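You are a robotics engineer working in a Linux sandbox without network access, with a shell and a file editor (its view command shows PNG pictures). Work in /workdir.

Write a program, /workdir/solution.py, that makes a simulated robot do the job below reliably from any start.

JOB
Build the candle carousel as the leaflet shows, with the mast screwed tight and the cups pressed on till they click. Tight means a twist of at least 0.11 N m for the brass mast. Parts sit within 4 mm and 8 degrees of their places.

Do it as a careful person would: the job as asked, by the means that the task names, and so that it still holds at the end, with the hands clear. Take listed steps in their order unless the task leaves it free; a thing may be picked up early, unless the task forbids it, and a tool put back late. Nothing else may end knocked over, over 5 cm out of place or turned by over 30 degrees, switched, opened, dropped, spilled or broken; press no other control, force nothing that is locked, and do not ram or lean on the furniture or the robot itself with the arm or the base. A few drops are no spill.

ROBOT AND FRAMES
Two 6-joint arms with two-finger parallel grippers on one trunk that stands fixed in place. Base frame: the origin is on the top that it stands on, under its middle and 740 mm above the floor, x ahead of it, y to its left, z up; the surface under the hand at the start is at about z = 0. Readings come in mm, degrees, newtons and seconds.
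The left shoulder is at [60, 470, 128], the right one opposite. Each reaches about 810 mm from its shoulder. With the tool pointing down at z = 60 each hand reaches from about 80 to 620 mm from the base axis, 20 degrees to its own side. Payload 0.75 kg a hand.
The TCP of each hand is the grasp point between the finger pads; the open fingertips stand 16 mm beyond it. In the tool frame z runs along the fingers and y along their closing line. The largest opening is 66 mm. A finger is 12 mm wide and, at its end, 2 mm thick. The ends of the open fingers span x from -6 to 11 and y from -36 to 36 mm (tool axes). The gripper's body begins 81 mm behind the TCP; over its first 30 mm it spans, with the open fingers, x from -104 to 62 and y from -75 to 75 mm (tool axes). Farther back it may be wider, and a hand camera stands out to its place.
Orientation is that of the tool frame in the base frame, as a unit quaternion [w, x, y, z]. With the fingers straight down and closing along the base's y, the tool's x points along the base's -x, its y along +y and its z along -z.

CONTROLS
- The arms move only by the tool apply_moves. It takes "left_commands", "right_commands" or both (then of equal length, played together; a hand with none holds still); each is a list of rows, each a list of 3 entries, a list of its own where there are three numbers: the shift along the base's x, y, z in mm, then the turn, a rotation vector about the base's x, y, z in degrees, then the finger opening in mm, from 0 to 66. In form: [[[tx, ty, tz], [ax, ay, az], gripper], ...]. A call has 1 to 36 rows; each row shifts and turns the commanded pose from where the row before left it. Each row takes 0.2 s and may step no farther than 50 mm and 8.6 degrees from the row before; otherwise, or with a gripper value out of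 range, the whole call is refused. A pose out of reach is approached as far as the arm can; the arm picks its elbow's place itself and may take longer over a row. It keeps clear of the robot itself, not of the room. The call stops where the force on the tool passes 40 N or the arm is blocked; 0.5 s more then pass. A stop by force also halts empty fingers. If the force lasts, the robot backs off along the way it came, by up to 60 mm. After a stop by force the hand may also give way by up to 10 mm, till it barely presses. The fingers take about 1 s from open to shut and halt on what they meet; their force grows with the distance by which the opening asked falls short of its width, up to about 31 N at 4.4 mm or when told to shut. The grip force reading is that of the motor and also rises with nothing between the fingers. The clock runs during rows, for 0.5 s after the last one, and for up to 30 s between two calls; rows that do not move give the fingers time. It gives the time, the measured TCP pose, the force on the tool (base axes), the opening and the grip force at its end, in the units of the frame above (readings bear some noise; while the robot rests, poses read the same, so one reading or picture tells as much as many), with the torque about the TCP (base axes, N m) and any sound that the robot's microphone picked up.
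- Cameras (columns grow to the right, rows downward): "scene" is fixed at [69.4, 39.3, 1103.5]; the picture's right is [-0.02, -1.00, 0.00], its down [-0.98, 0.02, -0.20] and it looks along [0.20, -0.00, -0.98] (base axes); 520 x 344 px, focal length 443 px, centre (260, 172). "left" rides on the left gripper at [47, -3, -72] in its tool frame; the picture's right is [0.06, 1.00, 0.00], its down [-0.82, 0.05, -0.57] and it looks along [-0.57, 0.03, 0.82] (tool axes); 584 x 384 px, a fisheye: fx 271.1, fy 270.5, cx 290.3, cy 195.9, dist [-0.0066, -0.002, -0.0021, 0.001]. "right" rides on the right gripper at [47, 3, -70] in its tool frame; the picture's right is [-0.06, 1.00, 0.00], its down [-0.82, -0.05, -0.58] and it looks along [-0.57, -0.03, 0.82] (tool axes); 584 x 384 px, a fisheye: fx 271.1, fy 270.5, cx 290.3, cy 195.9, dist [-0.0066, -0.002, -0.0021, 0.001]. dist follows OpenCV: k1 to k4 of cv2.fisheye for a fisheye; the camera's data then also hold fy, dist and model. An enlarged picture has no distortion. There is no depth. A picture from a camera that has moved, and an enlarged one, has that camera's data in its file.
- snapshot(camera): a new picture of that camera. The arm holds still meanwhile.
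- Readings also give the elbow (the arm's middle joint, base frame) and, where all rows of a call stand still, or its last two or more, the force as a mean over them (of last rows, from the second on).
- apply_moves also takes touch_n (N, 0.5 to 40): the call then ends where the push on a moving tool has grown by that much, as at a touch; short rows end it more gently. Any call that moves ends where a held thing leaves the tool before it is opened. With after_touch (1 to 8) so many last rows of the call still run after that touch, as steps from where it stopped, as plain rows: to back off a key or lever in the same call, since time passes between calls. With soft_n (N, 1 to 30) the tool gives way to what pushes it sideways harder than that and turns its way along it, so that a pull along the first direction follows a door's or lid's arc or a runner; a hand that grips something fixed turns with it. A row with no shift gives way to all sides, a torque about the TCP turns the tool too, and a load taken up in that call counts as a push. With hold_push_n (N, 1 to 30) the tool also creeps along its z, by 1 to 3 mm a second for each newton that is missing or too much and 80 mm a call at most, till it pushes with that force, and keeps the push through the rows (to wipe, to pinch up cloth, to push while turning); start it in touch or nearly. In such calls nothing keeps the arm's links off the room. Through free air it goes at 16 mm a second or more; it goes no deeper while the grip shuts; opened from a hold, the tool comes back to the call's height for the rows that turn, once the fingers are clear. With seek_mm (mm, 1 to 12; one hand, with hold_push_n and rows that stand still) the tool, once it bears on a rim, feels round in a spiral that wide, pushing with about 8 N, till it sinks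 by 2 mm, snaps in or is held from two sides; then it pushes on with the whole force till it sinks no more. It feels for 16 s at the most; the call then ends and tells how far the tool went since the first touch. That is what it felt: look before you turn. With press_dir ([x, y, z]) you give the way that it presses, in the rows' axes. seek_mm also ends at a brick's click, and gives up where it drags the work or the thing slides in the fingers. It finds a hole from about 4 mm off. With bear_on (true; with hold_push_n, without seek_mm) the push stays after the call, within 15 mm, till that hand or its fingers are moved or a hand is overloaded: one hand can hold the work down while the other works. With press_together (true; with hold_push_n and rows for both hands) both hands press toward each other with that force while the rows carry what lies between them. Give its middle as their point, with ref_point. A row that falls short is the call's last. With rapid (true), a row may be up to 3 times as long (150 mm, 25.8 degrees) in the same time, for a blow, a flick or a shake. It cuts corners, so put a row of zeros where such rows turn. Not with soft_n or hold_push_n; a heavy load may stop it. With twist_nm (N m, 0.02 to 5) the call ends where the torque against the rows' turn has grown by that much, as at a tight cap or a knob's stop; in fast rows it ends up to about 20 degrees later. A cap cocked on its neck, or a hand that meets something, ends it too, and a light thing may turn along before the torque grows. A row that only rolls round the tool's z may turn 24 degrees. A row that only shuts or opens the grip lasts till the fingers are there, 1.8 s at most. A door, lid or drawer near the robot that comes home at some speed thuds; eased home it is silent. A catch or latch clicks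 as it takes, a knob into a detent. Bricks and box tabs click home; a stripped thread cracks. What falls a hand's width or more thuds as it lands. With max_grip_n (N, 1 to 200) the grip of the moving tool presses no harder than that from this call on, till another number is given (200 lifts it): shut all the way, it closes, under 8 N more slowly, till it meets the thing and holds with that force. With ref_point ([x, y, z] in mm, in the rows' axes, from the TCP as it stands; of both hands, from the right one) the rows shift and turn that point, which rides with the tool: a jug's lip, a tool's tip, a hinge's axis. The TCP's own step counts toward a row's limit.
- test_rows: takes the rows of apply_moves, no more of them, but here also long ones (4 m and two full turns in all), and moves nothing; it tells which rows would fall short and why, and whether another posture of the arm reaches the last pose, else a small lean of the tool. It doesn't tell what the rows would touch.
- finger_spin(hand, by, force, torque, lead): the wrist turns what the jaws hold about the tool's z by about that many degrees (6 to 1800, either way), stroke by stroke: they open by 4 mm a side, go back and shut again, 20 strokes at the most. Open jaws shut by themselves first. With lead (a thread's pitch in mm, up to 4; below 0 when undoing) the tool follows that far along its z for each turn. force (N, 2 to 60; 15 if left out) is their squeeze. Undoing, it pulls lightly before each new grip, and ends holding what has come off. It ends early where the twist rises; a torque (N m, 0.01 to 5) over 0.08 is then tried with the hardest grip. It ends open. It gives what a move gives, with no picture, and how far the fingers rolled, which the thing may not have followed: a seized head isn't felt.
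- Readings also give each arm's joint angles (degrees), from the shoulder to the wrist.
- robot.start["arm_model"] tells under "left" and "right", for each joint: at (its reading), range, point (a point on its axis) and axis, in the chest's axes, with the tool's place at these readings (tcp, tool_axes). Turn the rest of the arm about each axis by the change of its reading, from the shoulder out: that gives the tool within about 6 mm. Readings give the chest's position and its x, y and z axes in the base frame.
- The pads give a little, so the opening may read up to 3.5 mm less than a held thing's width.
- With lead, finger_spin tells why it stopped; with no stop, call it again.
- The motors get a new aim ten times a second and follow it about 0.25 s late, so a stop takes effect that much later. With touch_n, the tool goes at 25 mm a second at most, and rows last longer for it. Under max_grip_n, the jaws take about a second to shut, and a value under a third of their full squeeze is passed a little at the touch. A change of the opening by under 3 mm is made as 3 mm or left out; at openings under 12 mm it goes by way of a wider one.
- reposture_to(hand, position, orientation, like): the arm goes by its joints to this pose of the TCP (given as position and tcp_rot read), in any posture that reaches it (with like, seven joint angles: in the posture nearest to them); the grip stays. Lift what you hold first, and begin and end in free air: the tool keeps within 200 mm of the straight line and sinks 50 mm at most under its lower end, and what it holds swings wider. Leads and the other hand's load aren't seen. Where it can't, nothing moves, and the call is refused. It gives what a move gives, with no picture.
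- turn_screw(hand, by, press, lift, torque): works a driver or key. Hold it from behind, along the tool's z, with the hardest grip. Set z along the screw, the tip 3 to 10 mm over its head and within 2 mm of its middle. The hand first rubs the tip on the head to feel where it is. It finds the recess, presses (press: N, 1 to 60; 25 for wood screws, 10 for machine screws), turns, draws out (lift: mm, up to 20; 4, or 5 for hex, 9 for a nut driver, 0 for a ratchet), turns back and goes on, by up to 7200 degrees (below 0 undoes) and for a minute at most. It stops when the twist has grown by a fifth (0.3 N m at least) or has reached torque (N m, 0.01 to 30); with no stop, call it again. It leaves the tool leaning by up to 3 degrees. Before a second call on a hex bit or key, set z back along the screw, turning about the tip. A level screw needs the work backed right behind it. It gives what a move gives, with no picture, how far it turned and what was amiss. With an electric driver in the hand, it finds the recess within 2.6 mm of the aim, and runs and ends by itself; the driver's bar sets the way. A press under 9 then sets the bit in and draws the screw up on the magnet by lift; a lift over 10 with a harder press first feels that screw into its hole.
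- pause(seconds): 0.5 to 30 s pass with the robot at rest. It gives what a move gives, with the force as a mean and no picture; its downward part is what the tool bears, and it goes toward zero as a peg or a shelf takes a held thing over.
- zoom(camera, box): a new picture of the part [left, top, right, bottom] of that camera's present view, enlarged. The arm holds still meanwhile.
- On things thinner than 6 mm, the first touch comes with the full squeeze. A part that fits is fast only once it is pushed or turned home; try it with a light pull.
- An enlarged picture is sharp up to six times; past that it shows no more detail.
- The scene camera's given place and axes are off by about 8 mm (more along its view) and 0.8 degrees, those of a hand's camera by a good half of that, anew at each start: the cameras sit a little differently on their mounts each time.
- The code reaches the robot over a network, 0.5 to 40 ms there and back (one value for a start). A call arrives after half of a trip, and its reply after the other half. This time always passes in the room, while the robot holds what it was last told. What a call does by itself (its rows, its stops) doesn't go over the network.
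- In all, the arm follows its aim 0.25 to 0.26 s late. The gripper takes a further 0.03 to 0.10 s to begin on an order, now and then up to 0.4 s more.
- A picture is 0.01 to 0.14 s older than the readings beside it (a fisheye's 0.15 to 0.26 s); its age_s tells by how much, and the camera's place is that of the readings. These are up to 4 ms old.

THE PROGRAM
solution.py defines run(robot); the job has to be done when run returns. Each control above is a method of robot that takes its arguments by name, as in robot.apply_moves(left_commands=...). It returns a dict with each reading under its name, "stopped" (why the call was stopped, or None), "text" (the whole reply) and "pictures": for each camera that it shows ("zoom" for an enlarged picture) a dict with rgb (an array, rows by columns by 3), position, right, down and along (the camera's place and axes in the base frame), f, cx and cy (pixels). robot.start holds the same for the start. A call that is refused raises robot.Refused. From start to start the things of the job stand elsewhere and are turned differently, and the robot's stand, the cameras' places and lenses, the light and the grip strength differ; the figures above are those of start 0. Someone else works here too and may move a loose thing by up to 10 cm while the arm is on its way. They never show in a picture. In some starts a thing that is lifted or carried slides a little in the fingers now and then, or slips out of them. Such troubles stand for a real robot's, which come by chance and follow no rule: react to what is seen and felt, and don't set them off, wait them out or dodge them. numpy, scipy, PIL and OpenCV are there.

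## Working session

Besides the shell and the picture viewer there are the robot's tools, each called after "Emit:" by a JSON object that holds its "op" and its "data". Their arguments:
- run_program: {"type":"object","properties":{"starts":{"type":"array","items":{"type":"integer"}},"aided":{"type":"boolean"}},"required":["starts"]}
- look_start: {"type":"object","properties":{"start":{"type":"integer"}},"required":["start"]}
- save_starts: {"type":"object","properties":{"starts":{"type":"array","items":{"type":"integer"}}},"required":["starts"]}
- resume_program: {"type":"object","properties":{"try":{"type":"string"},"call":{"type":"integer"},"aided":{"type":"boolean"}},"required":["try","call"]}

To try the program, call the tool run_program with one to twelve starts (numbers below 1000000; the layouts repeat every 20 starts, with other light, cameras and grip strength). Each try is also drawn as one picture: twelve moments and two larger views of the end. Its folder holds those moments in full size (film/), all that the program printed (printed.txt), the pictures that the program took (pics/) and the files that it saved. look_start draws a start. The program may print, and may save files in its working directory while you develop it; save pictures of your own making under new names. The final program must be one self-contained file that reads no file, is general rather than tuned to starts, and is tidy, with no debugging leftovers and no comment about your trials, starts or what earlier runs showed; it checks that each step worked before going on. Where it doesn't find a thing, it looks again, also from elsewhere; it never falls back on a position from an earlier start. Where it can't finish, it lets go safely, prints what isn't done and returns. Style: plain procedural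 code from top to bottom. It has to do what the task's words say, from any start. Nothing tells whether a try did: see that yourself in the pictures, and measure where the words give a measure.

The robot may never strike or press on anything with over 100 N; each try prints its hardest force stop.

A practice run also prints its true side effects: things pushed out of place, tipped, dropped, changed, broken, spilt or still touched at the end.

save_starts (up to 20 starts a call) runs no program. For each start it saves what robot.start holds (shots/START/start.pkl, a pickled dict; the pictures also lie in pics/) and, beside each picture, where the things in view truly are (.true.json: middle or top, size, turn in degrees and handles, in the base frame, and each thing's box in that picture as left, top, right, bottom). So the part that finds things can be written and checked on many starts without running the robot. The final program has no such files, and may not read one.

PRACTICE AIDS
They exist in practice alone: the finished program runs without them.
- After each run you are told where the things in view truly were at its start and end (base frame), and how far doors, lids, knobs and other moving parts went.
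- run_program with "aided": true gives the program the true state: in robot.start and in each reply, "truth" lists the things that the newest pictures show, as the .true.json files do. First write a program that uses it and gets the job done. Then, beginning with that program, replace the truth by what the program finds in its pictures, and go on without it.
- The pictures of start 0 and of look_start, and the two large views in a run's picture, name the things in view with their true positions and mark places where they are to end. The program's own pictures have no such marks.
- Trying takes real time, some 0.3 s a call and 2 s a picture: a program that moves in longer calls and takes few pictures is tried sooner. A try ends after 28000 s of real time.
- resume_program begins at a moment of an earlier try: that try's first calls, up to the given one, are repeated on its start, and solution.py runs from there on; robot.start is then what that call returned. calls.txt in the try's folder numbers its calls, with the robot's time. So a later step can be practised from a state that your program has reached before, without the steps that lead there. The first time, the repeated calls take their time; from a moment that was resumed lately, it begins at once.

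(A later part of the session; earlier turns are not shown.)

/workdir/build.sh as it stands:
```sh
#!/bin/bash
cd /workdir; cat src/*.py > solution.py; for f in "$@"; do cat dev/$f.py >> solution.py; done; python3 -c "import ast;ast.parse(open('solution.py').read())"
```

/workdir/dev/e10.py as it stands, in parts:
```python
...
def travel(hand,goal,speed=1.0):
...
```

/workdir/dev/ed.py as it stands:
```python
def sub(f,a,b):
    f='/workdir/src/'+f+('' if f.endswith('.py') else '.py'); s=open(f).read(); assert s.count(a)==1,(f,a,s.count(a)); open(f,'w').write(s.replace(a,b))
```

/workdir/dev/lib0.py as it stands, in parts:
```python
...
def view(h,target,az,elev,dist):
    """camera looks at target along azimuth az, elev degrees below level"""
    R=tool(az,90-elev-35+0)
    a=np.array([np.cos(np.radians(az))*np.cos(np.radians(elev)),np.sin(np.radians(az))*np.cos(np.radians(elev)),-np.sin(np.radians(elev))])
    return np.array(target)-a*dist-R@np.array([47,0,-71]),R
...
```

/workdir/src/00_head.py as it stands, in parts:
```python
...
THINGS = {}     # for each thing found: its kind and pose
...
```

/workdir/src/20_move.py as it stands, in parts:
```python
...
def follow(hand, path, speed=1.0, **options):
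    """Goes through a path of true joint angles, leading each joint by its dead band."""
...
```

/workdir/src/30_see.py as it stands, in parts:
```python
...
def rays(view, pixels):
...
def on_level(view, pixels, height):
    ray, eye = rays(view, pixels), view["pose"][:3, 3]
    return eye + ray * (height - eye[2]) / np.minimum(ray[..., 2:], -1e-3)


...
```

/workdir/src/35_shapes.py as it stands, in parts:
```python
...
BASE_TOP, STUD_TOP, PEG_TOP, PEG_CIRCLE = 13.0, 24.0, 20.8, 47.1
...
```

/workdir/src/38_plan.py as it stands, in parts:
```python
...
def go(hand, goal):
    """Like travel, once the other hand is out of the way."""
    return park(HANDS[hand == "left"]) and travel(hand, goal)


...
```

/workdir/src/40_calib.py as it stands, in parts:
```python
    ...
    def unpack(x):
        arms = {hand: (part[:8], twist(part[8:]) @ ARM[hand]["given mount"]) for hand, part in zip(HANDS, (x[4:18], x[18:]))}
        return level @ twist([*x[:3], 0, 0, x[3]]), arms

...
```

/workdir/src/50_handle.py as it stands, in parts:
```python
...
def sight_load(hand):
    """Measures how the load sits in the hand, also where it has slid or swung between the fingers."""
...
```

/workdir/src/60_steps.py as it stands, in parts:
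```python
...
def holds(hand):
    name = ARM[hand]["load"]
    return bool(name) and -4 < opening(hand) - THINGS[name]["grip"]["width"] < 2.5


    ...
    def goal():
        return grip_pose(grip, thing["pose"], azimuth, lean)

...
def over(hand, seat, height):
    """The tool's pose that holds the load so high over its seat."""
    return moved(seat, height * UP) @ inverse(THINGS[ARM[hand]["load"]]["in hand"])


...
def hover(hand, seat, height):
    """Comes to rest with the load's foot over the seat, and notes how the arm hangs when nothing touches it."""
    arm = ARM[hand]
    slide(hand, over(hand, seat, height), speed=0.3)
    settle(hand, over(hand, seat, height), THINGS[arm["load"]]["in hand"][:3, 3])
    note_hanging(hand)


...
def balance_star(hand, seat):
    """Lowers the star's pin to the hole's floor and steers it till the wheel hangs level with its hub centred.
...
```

```bash
cd /workdir && cat src/60_steps*
```

```text
# ---------------------------------------------------------------- taking, carrying, letting go

# what each kind of part goes onto, and how high over that thing's foot its own foot then is
ONTO = {"mast": ("base", 14.4), "cup": ("base", 14.2), "candle": ("cup", 11.0), "fan": ("mast", 128.0), "star": ("fan", 26.0)}


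def bearers(name):
    """The things of the carousel that the part is in, on or over."""
    foot = pose_of(name)[:3, 3]
    return [other for other in named(ONTO[THINGS[name]["kind"]][0]) if THINGS[other]["built"]
            and np.linalg.norm((pose_of(other)[:3, 3] - foot)[:2]) < (70 if other == "base" else 12)]


def upright(pose, level):
    return frame([*pose[:2, 3], level], about(2, azimuth_of(pose[:3, 1]) - 90))


def holds(hand):
    name = ARM[hand]["load"]
    return bool(name) and -4 < opening(hand) - THINGS[name]["grip"]["width"] < 2.5


def find_again(name):
    """Looks for a part that isn't where it was: first close by, then all over the table."""
    THINGS[name]["built"] = False
    if not confirm(name):
        del THINGS[name]
        survey(True)


def free_hand(hand):
    """Stands the load on the mat or, where it has slipped out, looks for it. Tells whether the hand is free."""
    name = ARM[hand]["load"]
    if holds(hand):
        thing, balls = THINGS[name], obstacles([name])
        options = []
        for spot, spin in itertools.product(free_spots(name, False), AZIMUTHS):
            q = solve(hand, spot @ frame(axes=about(2, spin)) @ inverse(thing["in hand"]))
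            worth = min(ease(hand, q), room(hand, q, balls, thing["grip"]["open"], floor_level() - 8))
            options += [(worth, spot @ frame(axes=about(2, spin)))] * int(worth > 0)
        for _, spot in sorted(options, key=lambda option: -option[0])[:12:4]:
            if holds(hand):
                set_down(hand, spot)
    if ARM[hand]["load"] and not holds(hand):
        thing = THINGS[name]
        rest = max([floor_level()] + [pose_of(other)[2, 3] + ONTO[thing["kind"]][1] for other in bearers(name)])
        thing["pose"], ARM[hand]["load"] = upright(pose_of(name), rest), None
        wait(hand, 3, thing["grip"]["open"])
        slide(hand, backed(tool_pose(hand), 40))
        find_again(name)
    return not ARM[hand]["load"]


def pick(hand, name, lean, azimuth):
    """Takes the part and lifts it clear. Tells whether the hand holds it."""
    thing = THINGS[name]
    grip = thing["grip"] = GRIPS[style_of(name)]
    tilt = 3 if style_of(name) in ("mast", "candle", "star") else 8

    def goal():
        return grip_pose(grip, thing["pose"], azimuth, lean)

    ARM[hand]["grip"] = grip["open"]
    if not go(hand, backed(goal(), 50)):
        thing.setdefault("barred", []).append((HANDS.index(hand), grip["leans"].index(lean), AZIMUTHS.index(azimuth)))
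        return False
    for attempt in range(4):
        wait(hand, 1)
        reach = 6 if attempt or bearers(name) else 18
        pose, support = sight(close_up(hand, extent(name), 6 + reach), name, reach, [reach / 2, reach / 2, 3, tilt, tilt, 6])
        if support < 0.5 or collides(name, pose):
            slide(hand, backed(goal(), 50))
            find_again(name)
            return False
        thing["pose"] = pose
        miss = tool_pose(hand)[:3, :3].T @ miss_of(tool_pose(hand), goal(), grip["pinch"])[:3]
        if np.all(np.abs(miss) < np.array([1.4, 1.2, 1.4]) + 0.5 * attempt):
            break
        if not attempt:
            if grip_merit(hand, grip, pose, azimuth, lean, obstacles([name, *bearers(name)])) < -2:
                return False
            slide(hand, backed(goal(), 25))
            slide(hand, backed(goal(), 8), speed=0.6)
        slide(hand, goal(), speed=0.5)
        settle(hand, goal(), grip["pinch"], 0.8, 1.0, 1.5, 5)
    thing.update({"in hand": inverse(tool_pose(hand)) @ thing["pose"], "support": 0.0, "barred": []})
    ARM[hand]["load"] = name
    wait(hand, 1, 0, max_grip_n=grip["force"])
    wait(hand, 2)
    if holds(hand):
        sight_load(hand)
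        slide(hand, moved(tool_pose(hand), 45 * unit(UP + thing["pose"][:3, 2] * thing["pose"][2, 2])), speed=0.4)
    if holds(hand):
        sight_load(hand)
    return holds(hand)


def over(hand, seat, height):
    """The tool's pose that holds the load so high over its seat."""
    return moved(seat, height * UP) @ inverse(THINGS[ARM[hand]["load"]]["in hand"])


def above(hand, seat):
    return pose_of(ARM[hand]["load"])[2, 3] - seat[2, 3]


def hover(hand, seat, height):
    """Comes to rest with the load's foot over the seat, and notes how the arm hangs when nothing touches it."""
    arm = ARM[hand]
    slide(hand, over(hand, seat, height), speed=0.3)
    settle(hand, over(hand, seat, height), THINGS[arm["load"]]["in hand"][:3, 3])
    note_hanging(hand)


def push(hand, force):
    """Presses down with this force from where the tool is; with none, it takes all strain off the arm."""
    goal = true_joints(hand) + ARM[hand]["hanging"] + lag_for(hand, -force * UP)
    reply = play(hand, paced(hand, ARM[hand]["command"], [goal] * 3, 0.6))
    ARM[hand]["slack"] = np.zeros(6)
    return reply


def let_go(hand):
    arm = ARM[hand]
    thing = THINGS[arm["load"]]
    thing["pose"], arm["load"] = pose_of(arm["load"]), None
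    wait(hand, 3, thing["grip"]["open"])
    slide(hand, backed(tool_pose(hand), 50), speed=0.5)


def set_down(hand, spot):
    """Puts the load down on the mat; a cup that is left tipped drops onto its foot."""
    name = ARM[hand]["load"]
    if go(hand, over(hand, spot, 40)) and holds(hand):
        sight_load(hand)
        hover(hand, spot, 5)
    else:
        return
    if holds(hand):
        slide(hand, over(hand, spot, -2), step=3, speed=0.15)
        push(hand, 4)
        push(hand, 0)
        let_go(hand)
        THINGS[name]["pose"] = spot if lies(THINGS[name]["kind"], spot) else upright(spot, floor_level())


def ways_to_take(name):
    """The merits of all holds on a loose part, but for those that the hand has found no way to."""
    grip = GRIPS[style_of(name)]
    ways = merits(grip, pose_of(name), [name, *bearers(name)], grip["azimuths"])
    for hand, lean, azimuth in THINGS[name].get("barred", []):
        ways[hand, max(lean - 1, 0):lean + 2, azimuth] = -99
    return ways


def next_move(names, seat, parent):
    """The best move for one of these loose parts: as best_move, then the part, and a spot on the mat if it has to go by one."""
    kind = THINGS[names[0]]["kind"]
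    grips, taking = {name: GRIPS[style_of(name)] for name in names}, {name: ways_to_take(name) for name in names}
    styles = {kind, *map(style_of, names)}
    putting = {style: merits(GRIPS[style], seat, [names[0], parent]) for style in styles}
    if kind == "mast":
        for style in styles:
            putting[style][:, np.array(GRIPS[style]["leans"]) != 0] = -99
    plan = max((*best_move(grip, taking[name], putting[style_of(name)], grip["symmetry"]), name, None) for name, grip in grips.items())
    best, anywhere = plan[0] + 2, putting
    for spot in free_spots(names[0], False) if plan[0] < 4 and kind != "star" else []:
        there = {style: merits(GRIPS[style], spot, names[:1]) for style in styles}
        anywhere = {style: np.maximum(anywhere[style], there[style]) for style in styles}
        onward = best_move(GRIPS[kind], there[kind], putting[kind], AZIMUTHS.step)[0]
        first = max((*best_move(grip, taking[name], there[style_of(name)], AZIMUTHS.step), name) for name, grip in grips.items())
        if min(first[0], onward) + 0.1 * onward > best:
            best, plan = min(first[0], onward) + 0.1 * onward, (*first, spot)
    for name, grip in grips.items():
        for spot in free_spots(name, True) if best < 0 and style_of(name) != kind else []:
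            there = merits(grip, spot, [name], grip["azimuths"])
            onward = best_move(grip, there, anywhere[style_of(name)], AZIMUTHS.step)[0] if lies(kind, spot) else 10
            first = best_move(grip, taking[name], there, 180)
            if min(first[0], onward) + 0.1 * onward > best:
                best, plan = min(first[0], onward) + 0.1 * onward, (*first, name, spot)
    return plan


def loose(kind):
    return [name for name in named(kind) if not THINGS[name]["built"]]


def fetch(kind, seat, parent):
    """Brings a loose part into a grip that serves at the seat, by way of the mat if need be.

    Returns the hand and the spin that the part gets at the seat, or None.
    """
    for _ in range(8):
        if not loose(kind):
            return None
        worth, hand, lean, azimuth, spin, name, spot = next_move(loose(kind), seat, parent)
        if worth < -4:
            return None
        if pick(hand, name, lean, azimuth):
            if spot is None:
                return hand, spin
            set_down(hand, spot @ frame(axes=about(2, spin)))
        if not free_hand(hand):
            return None
    return None


# ---------------------------------------------------------------- putting together

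# how high over its seat a part first touches, and below which height it is surely in
FITS = {"mast": (9.6, 6.5), "cup": (7.5, 3.5), "candle": (18.0, 13.5), "fan": (22.0, 17.5), "star": (14.0, 12.0)}
FASTENED = ("mast", "cup")
HUB_PLAY = 2.6  # how far the fan wheel tilts freely on the needle; more than that shoves its hub off centre


def shift_carousel(change):
    for thing in THINGS.values():
        if thing["built"]:
            thing["pose"] = change @ thing["pose"]


def sight_parent(hand, parent, reach):
    """Measures from here where the thing is that takes the load."""
    was = pose_of(parent)
    points = carry(was, [(0, 0, 155), (0, 0, 85)]) if parent == "mast" else extent(parent)
    tilt, spin = {"base": (0.2, 3), "fan": (4, 10)}.get(parent, (0.3, 0.1))
    pose, support = sight(close_up(hand, points), parent, reach, [reach, reach, 1.5, tilt, tilt, spin])
    if support > 0.55:
        shift_carousel(frame(pose[:3, 3], about(2, azimuth_of(pose[:3, 0]))) @ inverse(frame(was[:3, 3], about(2, azimuth_of(was[:3, 0]))))
                       if parent == "base" else frame(pose[:3, 3] - was[:3, 3]))
        if parent == "fan":
            free = np.degrees(pose[:2, 2]) - RUN["shoved"]
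            RUN["shoved"] += unit(free) * max(np.linalg.norm(free) - HUB_PLAY, 0)
            THINGS[parent]["pose"] = pose
    return support > 0.55


def seat_on(parent, point, spin=0):
    return frame(carry(pose_of(parent), point), about(2, azimuth_of(THINGS["base"]["pose"][:3, 0]) + spin))


def find_carousel(hand):
    """Looks with this empty hand whether the base has been moved, and if so notes its new place."""
    was = THINGS["base"]["pose"]
    for tool in viewpoints(hand, carry(was, BASE_TOP * UP), (15, 30), (345,))[::6]:
        if look_from(hand, tool):
            _, pose, support = sight_base(hand, True)
            if support > 0.6:
                spin = (azimuth_of(pose[:3, 0]) - azimuth_of(was[:3, 0]) + 60) % 120 - 60
                if np.linalg.norm(pose[:2, 3] - was[:2, 3]) > 8:
                    shift_carousel(frame(pose[:3, 3], about(2, azimuth_of(was[:3, 0]) + spin)) @ inverse(was))
                return


def insert(hand, parent, point, spin):
    """Lines the load up over its seat by sight and lowers it in. Returns the seat, or None where it won't go in."""
    thing = THINGS[ARM[hand]["load"]]
    touch, inside = FITS[thing["kind"]]
    for again in (True, False):
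        if not go(hand, over(hand, seat_on(parent, point, spin), touch + 28)):
            return None
        wait(hand, 1)
        if not holds(hand):
            return None
        sight_load(hand)
        if sight_parent(hand, parent, 12) or parent != "base" and sight_parent(hand, "base", 12):
            break
        if again:
            find_carousel(HANDS[hand == "left"])
    drift = np.zeros(3)
    for attempt in range(8):
        slide(hand, over(hand, seat_on(parent, point, spin), touch + 10), speed=0.4)
        wait(hand, 1)
        if not holds(hand):
            return None
        sight_load(hand)
        sight_parent(hand, parent, 4)
        seat = seat_on(parent, point, spin)
        aim = moved(seat, (2.5 if parent == "mast" else 0.9) * (attempt > 2) * heading(140 * attempt) - drift)
        hover(hand, aim, touch + 2)
        deeper = over(hand, aim, inside - 3.5)
        slide(hand, deeper, step=3, speed=0.15)
        for _ in range(2):
            if above(hand, seat) > inside:
                nudge(hand, deeper, thing["in hand"][:3, 3])
        if above(hand, seat) <= inside and holds(hand):
            sight_load(hand)
            if above(hand, seat) <= inside + 1:
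                return seat
        if not holds(hand):
            return None
        drift = 0.7 * drift + 0.4 * np.clip(pose_of(ARM[hand]["load"])[:3, 3] - seat[:3, 3], -2.5, 2.5) * [1, 1, 0]
        push(hand, 0)
    slide(hand, over(hand, seat, touch + 28), speed=0.4)
    return None


def roll(hand, to, step, **options):
    start = ARM[hand]["command"]
    count = max(1, int(np.ceil(abs(to - start[5]) / step)))
    return play(hand, list(np.linspace(start, [*start[:5], to], count + 1)[1:]), **options)


def twist_felt(hand):
    return -np.dot(RUN["read"][hand + "_wrist_torque"], read_pose(hand)[:3, 2])


def regrip_mast(hand):
    """Opens, rolls the wrist back and takes hold of the mast again, on its axis."""
    arm, mast = ARM[hand], THINGS["mast"]
    push(hand, 0)
    mast["pose"], arm["load"] = frame([*pose_of("mast")[:2, 3], floor_level() + ONTO["mast"][1] + 2]), None
    wait(hand, 2, 34)
    if not arm["anchored"]:
        anchor(hand)
    roll(hand, -150, 20)
    pose, support = sight(close_up(hand, extent("mast")), "mast", 9, [5, 5, 3, 0.5, 0.5, 1])
    if support > 0.4:
        mast["pose"] = frame(pose[:3, 3], mast["pose"][:3, :3])
    goal = grip_pose(mast["grip"], mast["pose"], azimuth_of(tool_pose(hand)[:3, 1]) - 90, 0)
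    settle(hand, goal, mast["grip"]["pinch"], 0.5, 3.0, 0.6, 5)
    note_hanging(hand)
    mast["in hand"], arm["load"] = inverse(tool_pose(hand)) @ mast["pose"], "mast"
    wait(hand, 1, 0, max_grip_n=15)
    wait(hand, 1)


def tighten(hand):
    """Turns on in small steps with the hardest grip. Tells whether the twist was reached."""
    wait(hand, 2, 0, max_grip_n=200)
    push(hand, 10)
    twists = [0.0]
    while len(twists) < 13 and min(twists[-2:]) < 0.18 and holds(hand):
        roll(hand, ARM[hand]["command"][5] + 3, 1.5)
        twists.append(twist_felt(hand))
    return min(twists[-2:]) >= 0.18 or max(np.convolve(twists, np.ones(4) / 4, "same")) > 0.14


def screw_tight(hand):
    """Turns the mast down stroke by stroke and tightens it. Tells whether that worked."""
    for stroke in range(10):
        push(hand, 7 if stroke else 10)
        if roll(hand, 150, 12, twist_nm=0.07)["stopped"]:
            regrip_mast(hand)
            if tighten(hand):
                return True
        regrip_mast(hand)
        if not holds(hand):
            break
    return False


def press_home(hand, seat):
    """Presses the cup on, harder and harder, till it clicks."""
    for force in (8, 14, 19, 24, 29, 34, 40, 46, 52):
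        reply = push(hand, force)
        if "snap" in reply["text"] or "click" in reply["text"]:
            return True
        if reply["stopped"] or np.linalg.norm(reply[hand + "_force"]) > 33 or above(hand, seat) > FITS["cup"][1] + 1:
            break
    return False


def balance_star(hand, seat):
    """Lowers the star's pin to the hole's floor and steers it till the wheel hangs level with its hub centred.

    A wheel whose hub sits off the needle's middle tips over under the star, so the pin shoves the hub back.
    """
    offset = np.zeros(3)
    for step in range(24):
        nudge(hand, over(hand, moved(seat, offset), 1.5), THINGS["star"]["in hand"][:3, 3])
        wait(hand, 1)
        if not holds(hand) or not sight_parent(hand, "fan", 4):
            return
        fan, pin = pose_of("fan"), pose_of("star")[:3, 3]
        wanted = -HUB_PLAY * unit(RUN["shoved"]) * (np.linalg.norm(RUN["shoved"]) > 0.6 + 0.01 * step)
        miss = wanted - np.degrees(fan[:2, 2])
        if not wanted.any() and np.linalg.norm(miss) < 1.3 + 0.06 * step and pin[2] - carry(fan, 26 * UP)[2] < 3.2:
            return
        offset[:2] = (pin - seat[:3, 3])[:2] + 0.3 * miss
        offset *= min(1, 2.5 / (np.linalg.norm(offset) + 1e-9))


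def mount(kind, parent, point):
    """One step of the leaflet. Tells whether the part is fast in its place."""
    for _ in range(12 if kind == "star" else 6):
        fetched = fetch(kind, seat_on(parent, point), parent)
        if not fetched:
            break
        hand, spin = fetched
        name = ARM[hand]["load"]
        seat = insert(hand, parent, point, spin)
        if seat is not None:
            if kind == "mast":
                fast = screw_tight(hand)
            elif kind == "cup":
                fast = press_home(hand, seat)
            elif kind == "star":
                fast = not balance_star(hand, seat)
            else:
                slide(hand, over(hand, seat, -0.5), step=3, speed=0.15)
                fast = not push(hand, 3)["stopped"]
            if holds(hand) or fast and kind in FASTENED:
                if kind != "star":
                    push(hand, 0)
                let_go(hand)
                if (fast or kind == "mast") and sits(hand, name, parent, point, spin):
                    THINGS[name]["built"] = fast
                    return fast
        if not free_hand(hand):
            break
    return False


def sits(hand, name, parent, point, spin):
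    """Checks by sight that the part is in its place."""
    wait(hand, 1)
    if name == "mast":
        pose, support = inspect("base", 25, [20, 20, 0.5, 0.1, 0.1, 40])
        if support > 0.6:
            THINGS["base"]["pose"] = frame(pose[:3, 3], about(2, azimuth_of(pose[:3, 0])))
    else:
        sight_parent(hand, parent, 5)
    seat = THINGS[name]["pose"] = seat_on(parent, point, spin)
    leeway, tilt = [3, 3, 4, 4, 4, 10], turn_of(swing(UP, pose_of(parent)[:3, 2]))
    level = name != "star" or np.linalg.norm(tilt) < 2
    if not level:
        THINGS[name]["pose"] = frame(seat[:3, 3], turn(2 * tilt) @ seat[:3, :3])
        RUN["shoved"] = unit(pose_of(parent)[:2, 2]) * max(np.linalg.norm(tilt) - HUB_PLAY, 1.2)
    pose, support = sight(close_up(hand, extent(name)), name, 6, leeway)
    if support < 0.45 or level and not in_place(name, pose, seat):
        pose, support = inspect(name, 10, leeway)
    if support < 0.45:
        find_again(name)
    else:
        THINGS[name]["pose"] = pose
    if name not in THINGS or not level or not in_place(name, pose_of(name), seat):
        return False
    if name != "fan":
        THINGS[name]["pose"] = seat
    return True


def in_place(name, pose, seat):
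    within = 8 if THINGS[name]["kind"] in FASTENED else 3.5
    return np.linalg.norm(pose[:3, 3] - seat[:3, 3]) < within and angle_between(pose[:3, 2], UP) < 5.5


def hardest_first(kind, seats):
    """The seats in the order of how little room each leaves the hands once the others are taken."""
    def room_at(seat):
        name = named(kind)[0]
        others = [balls_of(kind, seat_on(*other)) for other in seats if other is not seat]
        balls = np.vstack([obstacles([name, seat[0]]), *others])
        hands = [hand for hand in HANDS if any(np.linalg.norm(pose_of(part)[:3, 3] - SHOULDER[hand]) < 600 for part in named(kind))]
        return max(grip_merit(hand, GRIPS[kind], seat_on(*seat), azimuth, lean, balls)
                   for hand in hands or HANDS for lean in GRIPS[kind]["leans"] for azimuth in AZIMUTHS)
    return sorted(seats, key=room_at) if len(seats) > 1 and named(kind) else seats


def build():
    """Goes through the leaflet's steps till one of them fails."""
    if not calibrate():
        print("The base was not found.")
        return
    survey(False)
    for kind, (onto, height) in ONTO.items():
        points = [at + height * UP for at in (PEGS if kind == "cup" else [np.zeros(3)])]
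        for parent, point in hardest_first(kind, list(itertools.product(named(onto), points))):
            if not mount(kind, parent, point):
                return


def run(robot):
    RUN.update(robot=robot, read=robot.start, shoved=np.zeros(2))
    keep_over_missing()
    try:
        build()
    except robot.Refused as refusal:
        print("A call was refused:", refusal)
    for hand in HANDS:
        free_hand(hand)
        park(hand)
    undone = [name for name in INVENTORY if name.split()[0] in ONTO and not THINGS.get(name, {}).get("built")]
    print("Not done. These parts are not fast in their places: " + ", ".join(undone) if undone else "The carousel is built.")
```

```bash
cd /workdir && cat dev/h.py | head -80; cat dev/ed.py; cat dev/sum.py; ./build.sh; python3 - <<'E'
import ast,re
src=open('solution.py').read()
t=ast.parse(src)
names=[]
for n in t.body:
    if isinstance(n,ast.FunctionDef): names.append(n.name)
    if isinstance(n,ast.Assign):
        for x in ast.walk(n):
            if isinstance(x,ast.Name) and isinstance(x.ctx,ast.Store): names.append(x.id)
for n in names:
    c=len(re.findall(r'\b'+n+r'\b',src))
    if c<2: print('unused',n)
E
python3 -m pyflakes solution.py 2>&1 | head; awk 'length>140' solution.py | wc -l; awk '{ if (length>m) m=length } END {print m}' solution.py
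```

```text
# ---- dev harness
import pickle,time,functools,traceback,os
np.set_printoptions(suppress=True,precision=1,linewidth=200)
LOG=[]; T0=time.time(); OUT=[]; DEPTH=[0]
def note(*a):
    OUT.append('%4d '%RUN.get('n',0)+'  '*DEPTH[0]+' '.join(str(x) for x in a))
_view_of=view_of
def view_of(hand,picture):
    v=_view_of(hand,picture)
    LOG.append(dict(v,image=cv2.imencode('.png',picture['rgb'])[1],tag=RUN.get('tag',''),mount=ARM[hand]['mount'],truth=RUN.get('truth'),n=RUN.get('n',0),things={k:dict(t) for k,t in THINGS.items()},load=ARM[hand]['load'],tool=tool_pose(hand)))
    return v
_call=call
def call(name,**a):
    r=_call(name,**a); RUN['n']=RUN.get('n',0)+1
    if 'truth' in r: RUN['truth']=r['truth']
    extra=[l for l in r['text'].split('\n') if l and not l.startswith(('left_','right_','clock','chest','right joints','left joints','taken','head pan','stops so far','hardest press')) and 'has an f' not in l]
    if extra: note('!!',name,extra)
    return r
def truth(kind,near):
    key={'candle':'chime','base':'iron'}.get(kind,kind)
    c=[t for t in RUN.get('truth') or [] if key in t['name']]
    c.sort(key=lambda t:np.linalg.norm(np.array(t['centre'])-near))
    return '%s y%d t%d z%d'%([int(x) for x in c[0]['centre']],c[0]['yaw'],c[0]['tilt'],c[0]['foot_top_z'][0]) if c else ''
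def state():
    RUN.setdefault('states',{})[RUN['n']]=pickle.dumps((ARM if 0 else {h:{k:(x if k!='lens' else dict(x,image=np.zeros((384,584,0)))) for k,x in ARM[h].items()} for h in HANDS},THINGS,{k:RUN[k] for k in ('floor','mat') if k in RUN}))
def restore(robot,folder,n):
    a,t,r=pickle.loads(pickle.load(open('/workdir/runs/%s/states.pkl'%folder,'rb'))[n]); ARM.update(a); THINGS.update(t); RUN.update(r,robot=robot,read=robot.start,truth=robot.start.get('truth'),n=n)
def short(x):
    if isinstance(x,np.ndarray): return str(twist_of(x)) if x.shape==(4,4) else str(x)
    if isinstance(x,float): return '%.2f'%x
    if isinstance(x,(tuple,list)): return '('+' '.join(short(y) for y in x[:12])+')'
    if isinstance(x,dict): return '.'
    return str(x)
def traced(name,enter=False,more=None,save=False):
    f=globals()[name]
    def g(*a,**k):
        if save: state()
        if enter: note('>',name,short(a)); DEPTH[0]+=1; tag=RUN.get('tag'); RUN['tag']=name
        pre=more(None,None,*a) if more else None
        try: r=f(*a,**k)
        finally:
            if enter: DEPTH[0]-=1; RUN['tag']=tag
        text=more((r,),pre,*a) if more else short(r)
        if text is not None: note('<' if enter else ' ',name,text)
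        return r
    globals()[name]=g
_locate=locate
def locate(views,model,*a,**k):
    r=_locate(views,model,*a,**k)
    kind=[n for n,m in SHAPES.items() if m[0] is model[0]]
    for e in LOG[-3:]:
        if kind and any(e['joints'] is v['joints'] for v in views): e.setdefault('fits',[]).append((kind[0],r[0],r[1]))
    return r
def m_sight(r,pre,view,name,*a):
    if r is None: return pose_of(name)
    p,s=r[0]; return '#%d %s %.2f d%s tilt %.1f at %s  %s'%(len(LOG)-1,name,s,p[:3,3]-pre[:3,3],angle_between(p[:3,2],UP),p[:3,3],truth(THINGS[name]['kind'],p[:3,3]+[0,0,25]))
def m_load(r,pre,h):
    n=ARM[h]['load']
    if r is None: return pose_of(n)
    p=pose_of(n); return '#%d %.2f d%s turn %.1f tilt %.1f open %.1f  %s'%(len(LOG)-1,r[0],p[:3,3]-pre[:3,3],angle_between(p[:3,2],pre[:3,2]),angle_between(p[:3,2],UP),opening(h),truth(THINGS[n]['kind'],p[:3,3]+[0,0,25]))
def rel(h):
    if not ARM[h]['load'] or 'seat' not in RUN: return ''
    p=pose_of(ARM[h]['load']); return 'at %s tilt %s'%(p[:3,3]-RUN['seat'][:3,3],np.degrees(p[:2,2]))
def m_above(r,pre,h,seat):
    RUN['seat']=seat
    if r is not None and RUN.get('last above')!=RUN['n']: RUN['last above']=RUN['n']; return rel(h)
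def m_hover(r,pre,h,seat,z):
    RUN['seat']=seat
    return RUN['n'] if r is None else '%s calls %d'%(rel(h),RUN['n']-pre)
for n in ('calibrate','survey','mount','fetch','set_down','screw_tight','press_home','sits','find_again','inspect','free_hand','pick','insert','let_go','confirm','find_carousel'):
    traced(n,True,save=n in('mount','insert','find_again','sits','screw_tight'))
traced('sight',more=m_sight); traced('sight_load',more=m_load); traced('above',more=m_above); traced('hover',more=m_hover)
traced('push',more=lambda r,pre,h,F: r and 'F%d %s %s'%(F,rel(h),RUN['read'][h+'_force']))
traced('roll',more=lambda r,pre,h,*a: r and 'j5 %.0f twist %.3f open %.1f tcp %s %s %s'%(ARM[h]['command'][5],twist_felt(h),opening(h),tool_pose(h)[:3,3],truth('base',0),truth('mast',0)))
traced('travel',more=lambda r,pre,h,goal,*a: r and (None if r[0] else 'FAILED %s %s'%(h,short(goal))))
traced('search',more=lambda r,pre,v,kind,ly: r and '%s %s %s %s'%(kind,ly,' '.join('%.2f@%s'%(s,p[:3,3].round()) for s,p in r[0]),truth(kind,max(r[0],key=lambda x:x[0])[1][:3,3]) if r[0] else ''))
traced('sight_base',more=lambda r,pre,h,rough: r and '%s %s'%(h,short(r[0][1:])))
traced('holds',more=lambda r,pre,h: r and (None if r[0] or not ARM[h]['load'] else 'LOST open %.1f'%opening(h)))
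def sub(f,a,b):
    f='/workdir/src/'+f+('' if f.endswith('.py') else '.py'); s=open(f).read(); assert s.count(a)==1,(f,a,s.count(a)); open(f,'w').write(s.replace(a,b))
import sys,glob,re
run=int(sys.argv[1]); only=sys.argv[2:]
for d in sorted(glob.glob('/workdir/runs/%03d_start*'%run),key=lambda d:int(d.split('start')[1])):
    if only and d.split('start')[1] not in only: continue
    try: L=[re.sub(r'\s+',' ',l).strip() for l in open(d+'/log.txt')]
    except Exception: print(d,'no log'); continue
    print('==',d.split('/')[-1],open(d+'/printed.txt').read().strip()[-90:],L[-1])
    hov=0; picks=[]; inconf=False; conf=[]
    for l in L:
        if '> insert' in l: hov=0; what=l
        if ' hover ' in l: hov+=1
        if '< insert' in l and (hov>1 or 'None' in l): print('  ',what[:40],'hovers',hov,'None' in l and 'FAILED' or '')
        m=re.search(r'sight_load #\d+ (\S+) d\[(.*?)\] turn (\S+)',l)
        if m and (float(m[1])<0.55 or max(abs(float(x)) for x in m[2].split())>4.5 or float(m[3])>7): print('  ',l[:130])
        m=re.search(r' sight #\d+ .*? (\d\.\d\d) d\[(.*?)\]',l)
        if m and not inconf and (float(m[1])<0.55 or max(abs(float(x)) for x in m[2].split())>8): print('  ',l[:130])
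        if '> confirm' in l: inconf=True
        if '< confirm' in l: inconf=False; conf.append(l.split()[-1][0])
        if conf and ('< survey' in l or '< find_again' in l): print('    confirm',''.join(conf)); conf=[]
        if re.search(r'> pick \(\w+ .* (-\d+|[7-9]0|1\d0) -?\d+\)',l): print('  ',l)
        if ('!!' in l and 'heard: snap' not in l and 'torque grew' not in l) or any(k in l for k in ('FAILED','> find_again','> set_down','sits False','pick False','tight False','home False','Traceback','Error','fetch None','EXP','LOST','> find_carousel')): print('  ',l.replace('; the commanded pose is now the measured one','')[:150])
        if 'FINAL' in l:
            parts=l.split('FINAL ')[-1].split(' | '); out=[]
            for p in parts:
                m=re.match(r'(\w+) \[(.*?)\] t(\d+) z(\d+)',p)
                if not m: continue
                z={'candle':72,'wheel':171,'star':207,'mast':98,'cup':38,'base':21}.get(m[1])
                if z is None: continue
                if m[1] in('star','wheel','base') or abs(int(m[4])-z)>1 or int(m[3])>3: out.append(p)
            print('   FINAL',len(parts),' | '.join(out))
unused on_level
unused STUD_TOP
unused PEG_TOP
unused run
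python3.13: No module named pyflakes
2
144
```

```bash
cd /workdir && cp -r src src_bak_041 && cd dev && python3 - <<'E'
from ed import sub
sub('30_see','''def on_level(view, pixels, height):
    ray, eye = rays(view, pixels), view["pose"][:3, 3]
    return eye + ray * (height - eye[2]) / np.minimum(ray[..., 2:], -1e-3)


''','')
sub('35_shapes','BASE_TOP, STUD_TOP, PEG_TOP, PEG_CIRCLE = 13.0, 24.0, 20.8, 47.1','BASE_TOP, PEG_CIRCLE = 13.0, 47.1')
sub('40_calib','''    return np.sqrt(np.mean(fit.fun**2))
''','')
sub('40_calib','''    fit = least_squares(misfit, x, loss="soft_l1", f_scale=1.5, max_nfev=15)
    THINGS["base"]["pose"], arms = unpack(fit.x)
''','''    x = least_squares(misfit, x, loss="soft_l1", f_scale=1.5, max_nfev=15).x
    THINGS["base"]["pose"], arms = unpack(x)
''')
sub('20_move','''    """Nudges till the point is at its goal, and returns how far it is still off sideways."""
    for attempt in range(tries + 1):
''','''    """Nudges till the point is at its goal."""
    for attempt in range(tries):
''')
sub('20_move','''        if attempt == tries or worst < 1 + 0.12 * attempt:
            return np.hypot(*miss[:2])
''','''        if worst < 1 + 0.12 * attempt:
            return
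''')
sub('60_steps','''                fast = not balance_star(hand, seat)
''','''                balance_star(hand, seat)
                fast = True
''')
sub('60_steps','''    if go(hand, over(hand, spot, 40)) and holds(hand):
        sight_load(hand)
        hover(hand, spot, 5)
    else:
        return
''','''    if not (go(hand, over(hand, spot, 40)) and holds(hand)):
        return
    sight_load(hand)
    hover(hand, spot, 5)
''')
E
cd ..; grep -n "settle(\|adjust(" src/*.py; grep -n "def travel\|travel(" src/*.py; awk 'length>136 {print FILENAME": "FNR": "length}' src/*.py; tail -30 dev/h.py
```

```text
src/20_move.py:112:def settle(hand, goal, point, within=0.5, height=1.2, tilt=1.2, tries=7):
src/40_calib.py:32:def adjust():
src/47_start.py:34:                adjust()
src/60_steps.py:85:        settle(hand, goal(), grip["pinch"], 0.8, 1.0, 1.5, 5)
src/60_steps.py:111:    settle(hand, over(hand, seat, height), THINGS[arm["load"]]["in hand"][:3, 3])
src/60_steps.py:320:    settle(hand, goal, mast["grip"]["pinch"], 0.5, 3.0, 0.6, 5)
src/38_plan.py:139:def travel(hand, goal, speed=1.0):
src/38_plan.py:153:    return parked(hand) or travel(hand, PARK[hand])
src/38_plan.py:158:    return park(HANDS[hand == "left"]) and travel(hand, goal)
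src/20_move.py: 22: 138
src/35_shapes.py: 30: 137
src/38_plan.py: 56: 139
src/38_plan.py: 63: 138
src/38_plan.py: 78: 139
src/45_search.py: 10: 142
src/50_handle.py: 27: 140
src/50_handle.py: 95: 144
src/60_steps.py: 228: 139
def rel(h):
    if not ARM[h]['load'] or 'seat' not in RUN: return ''
    p=pose_of(ARM[h]['load']); return 'at %s tilt %s'%(p[:3,3]-RUN['seat'][:3,3],np.degrees(p[:2,2]))
def m_above(r,pre,h,seat):
    RUN['seat']=seat
    if r is not None and RUN.get('last above')!=RUN['n']: RUN['last above']=RUN['n']; return rel(h)
def m_hover(r,pre,h,seat,z):
    RUN['seat']=seat
    return RUN['n'] if r is None else '%s calls %d'%(rel(h),RUN['n']-pre)
for n in ('calibrate','survey','mount','fetch','set_down','screw_tight','press_home','sits','find_again','inspect','free_hand','pick','insert','let_go','confirm','find_carousel'):
    traced(n,True,save=n in('mount','insert','find_again','sits','screw_tight'))
traced('sight',more=m_sight); traced('sight_load',more=m_load); traced('above',more=m_above); traced('hover',more=m_hover)
traced('push',more=lambda r,pre,h,F: r and 'F%d %s %s'%(F,rel(h),RUN['read'][h+'_force']))
traced('roll',more=lambda r,pre,h,*a: r and 'j5 %.0f twist %.3f open %.1f tcp %s %s %s'%(ARM[h]['command'][5],twist_felt(h),opening(h),tool_pose(h)[:3,3],truth('base',0),truth('mast',0)))
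traced('travel',more=lambda r,pre,h,goal,*a: r and (None if r[0] else 'FAILED %s %s'%(h,short(goal))))
traced('search',more=lambda r,pre,v,kind,ly: r and '%s %s %s %s'%(kind,ly,' '.join('%.2f@%s'%(s,p[:3,3].round()) for s,p in r[0]),truth(kind,max(r[0],key=lambda x:x[0])[1][:3,3]) if r[0] else ''))
traced('sight_base',more=lambda r,pre,h,rough: r and '%s %s'%(h,short(r[0][1:])))
traced('holds',more=lambda r,pre,h: r and (None if r[0] or not ARM[h]['load'] else 'LOST open %.1f'%opening(h)))
traced('find_mount'); traced('adjust')
def guarded(f,robot):
    try: f(robot)
    except BaseException: note(traceback.format_exc()); print('CRASH',traceback.format_exc()[-300:])
    if RUN.get('truth') is not None:
        T=robot.snapshot(camera='scene').get('truth') or []; m=[t for t in T if 'mast' in t['name']]
        note('FINAL',' | '.join('%s %s t%d z%d'%(t['name'].split()[-1],[int(a-b) for a,b in zip(t['centre'][:2],m[0]['centre'])] if m and 'mast' not in t['name'] else t['centre'],t['tilt'],t['centre'][2])+(' y%d'%t['yaw'] if 'base' in t['name'] or 'star' in t['name'] else '') for t in T if 'leaf' not in t['name'] and 'board' not in t['name']))
    note('end: real',round(time.time()-T0),'clock',RUN['read']['clock'])
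    open('log.txt','w').write('\n'.join(OUT)+'\n'); pickle.dump(LOG,open('log.pkl','wb')); pickle.dump(RUN.get('states',{}),open('states.pkl','wb'))
_run=run
def run(robot):
    RUN['truth']=robot.start.get('truth'); guarded(_run,robot)
```

```bash
cd /workdir/dev && python3 - <<'E'
from ed import sub
sub('38_plan','def travel(hand, goal, speed=1.0):','def travel(hand, goal):')
sub('38_plan','follow(hand, path, speed)["stopped"]','follow(hand, path)["stopped"]')
E
cd .. && ./build.sh h
```

```text
(no output)
```

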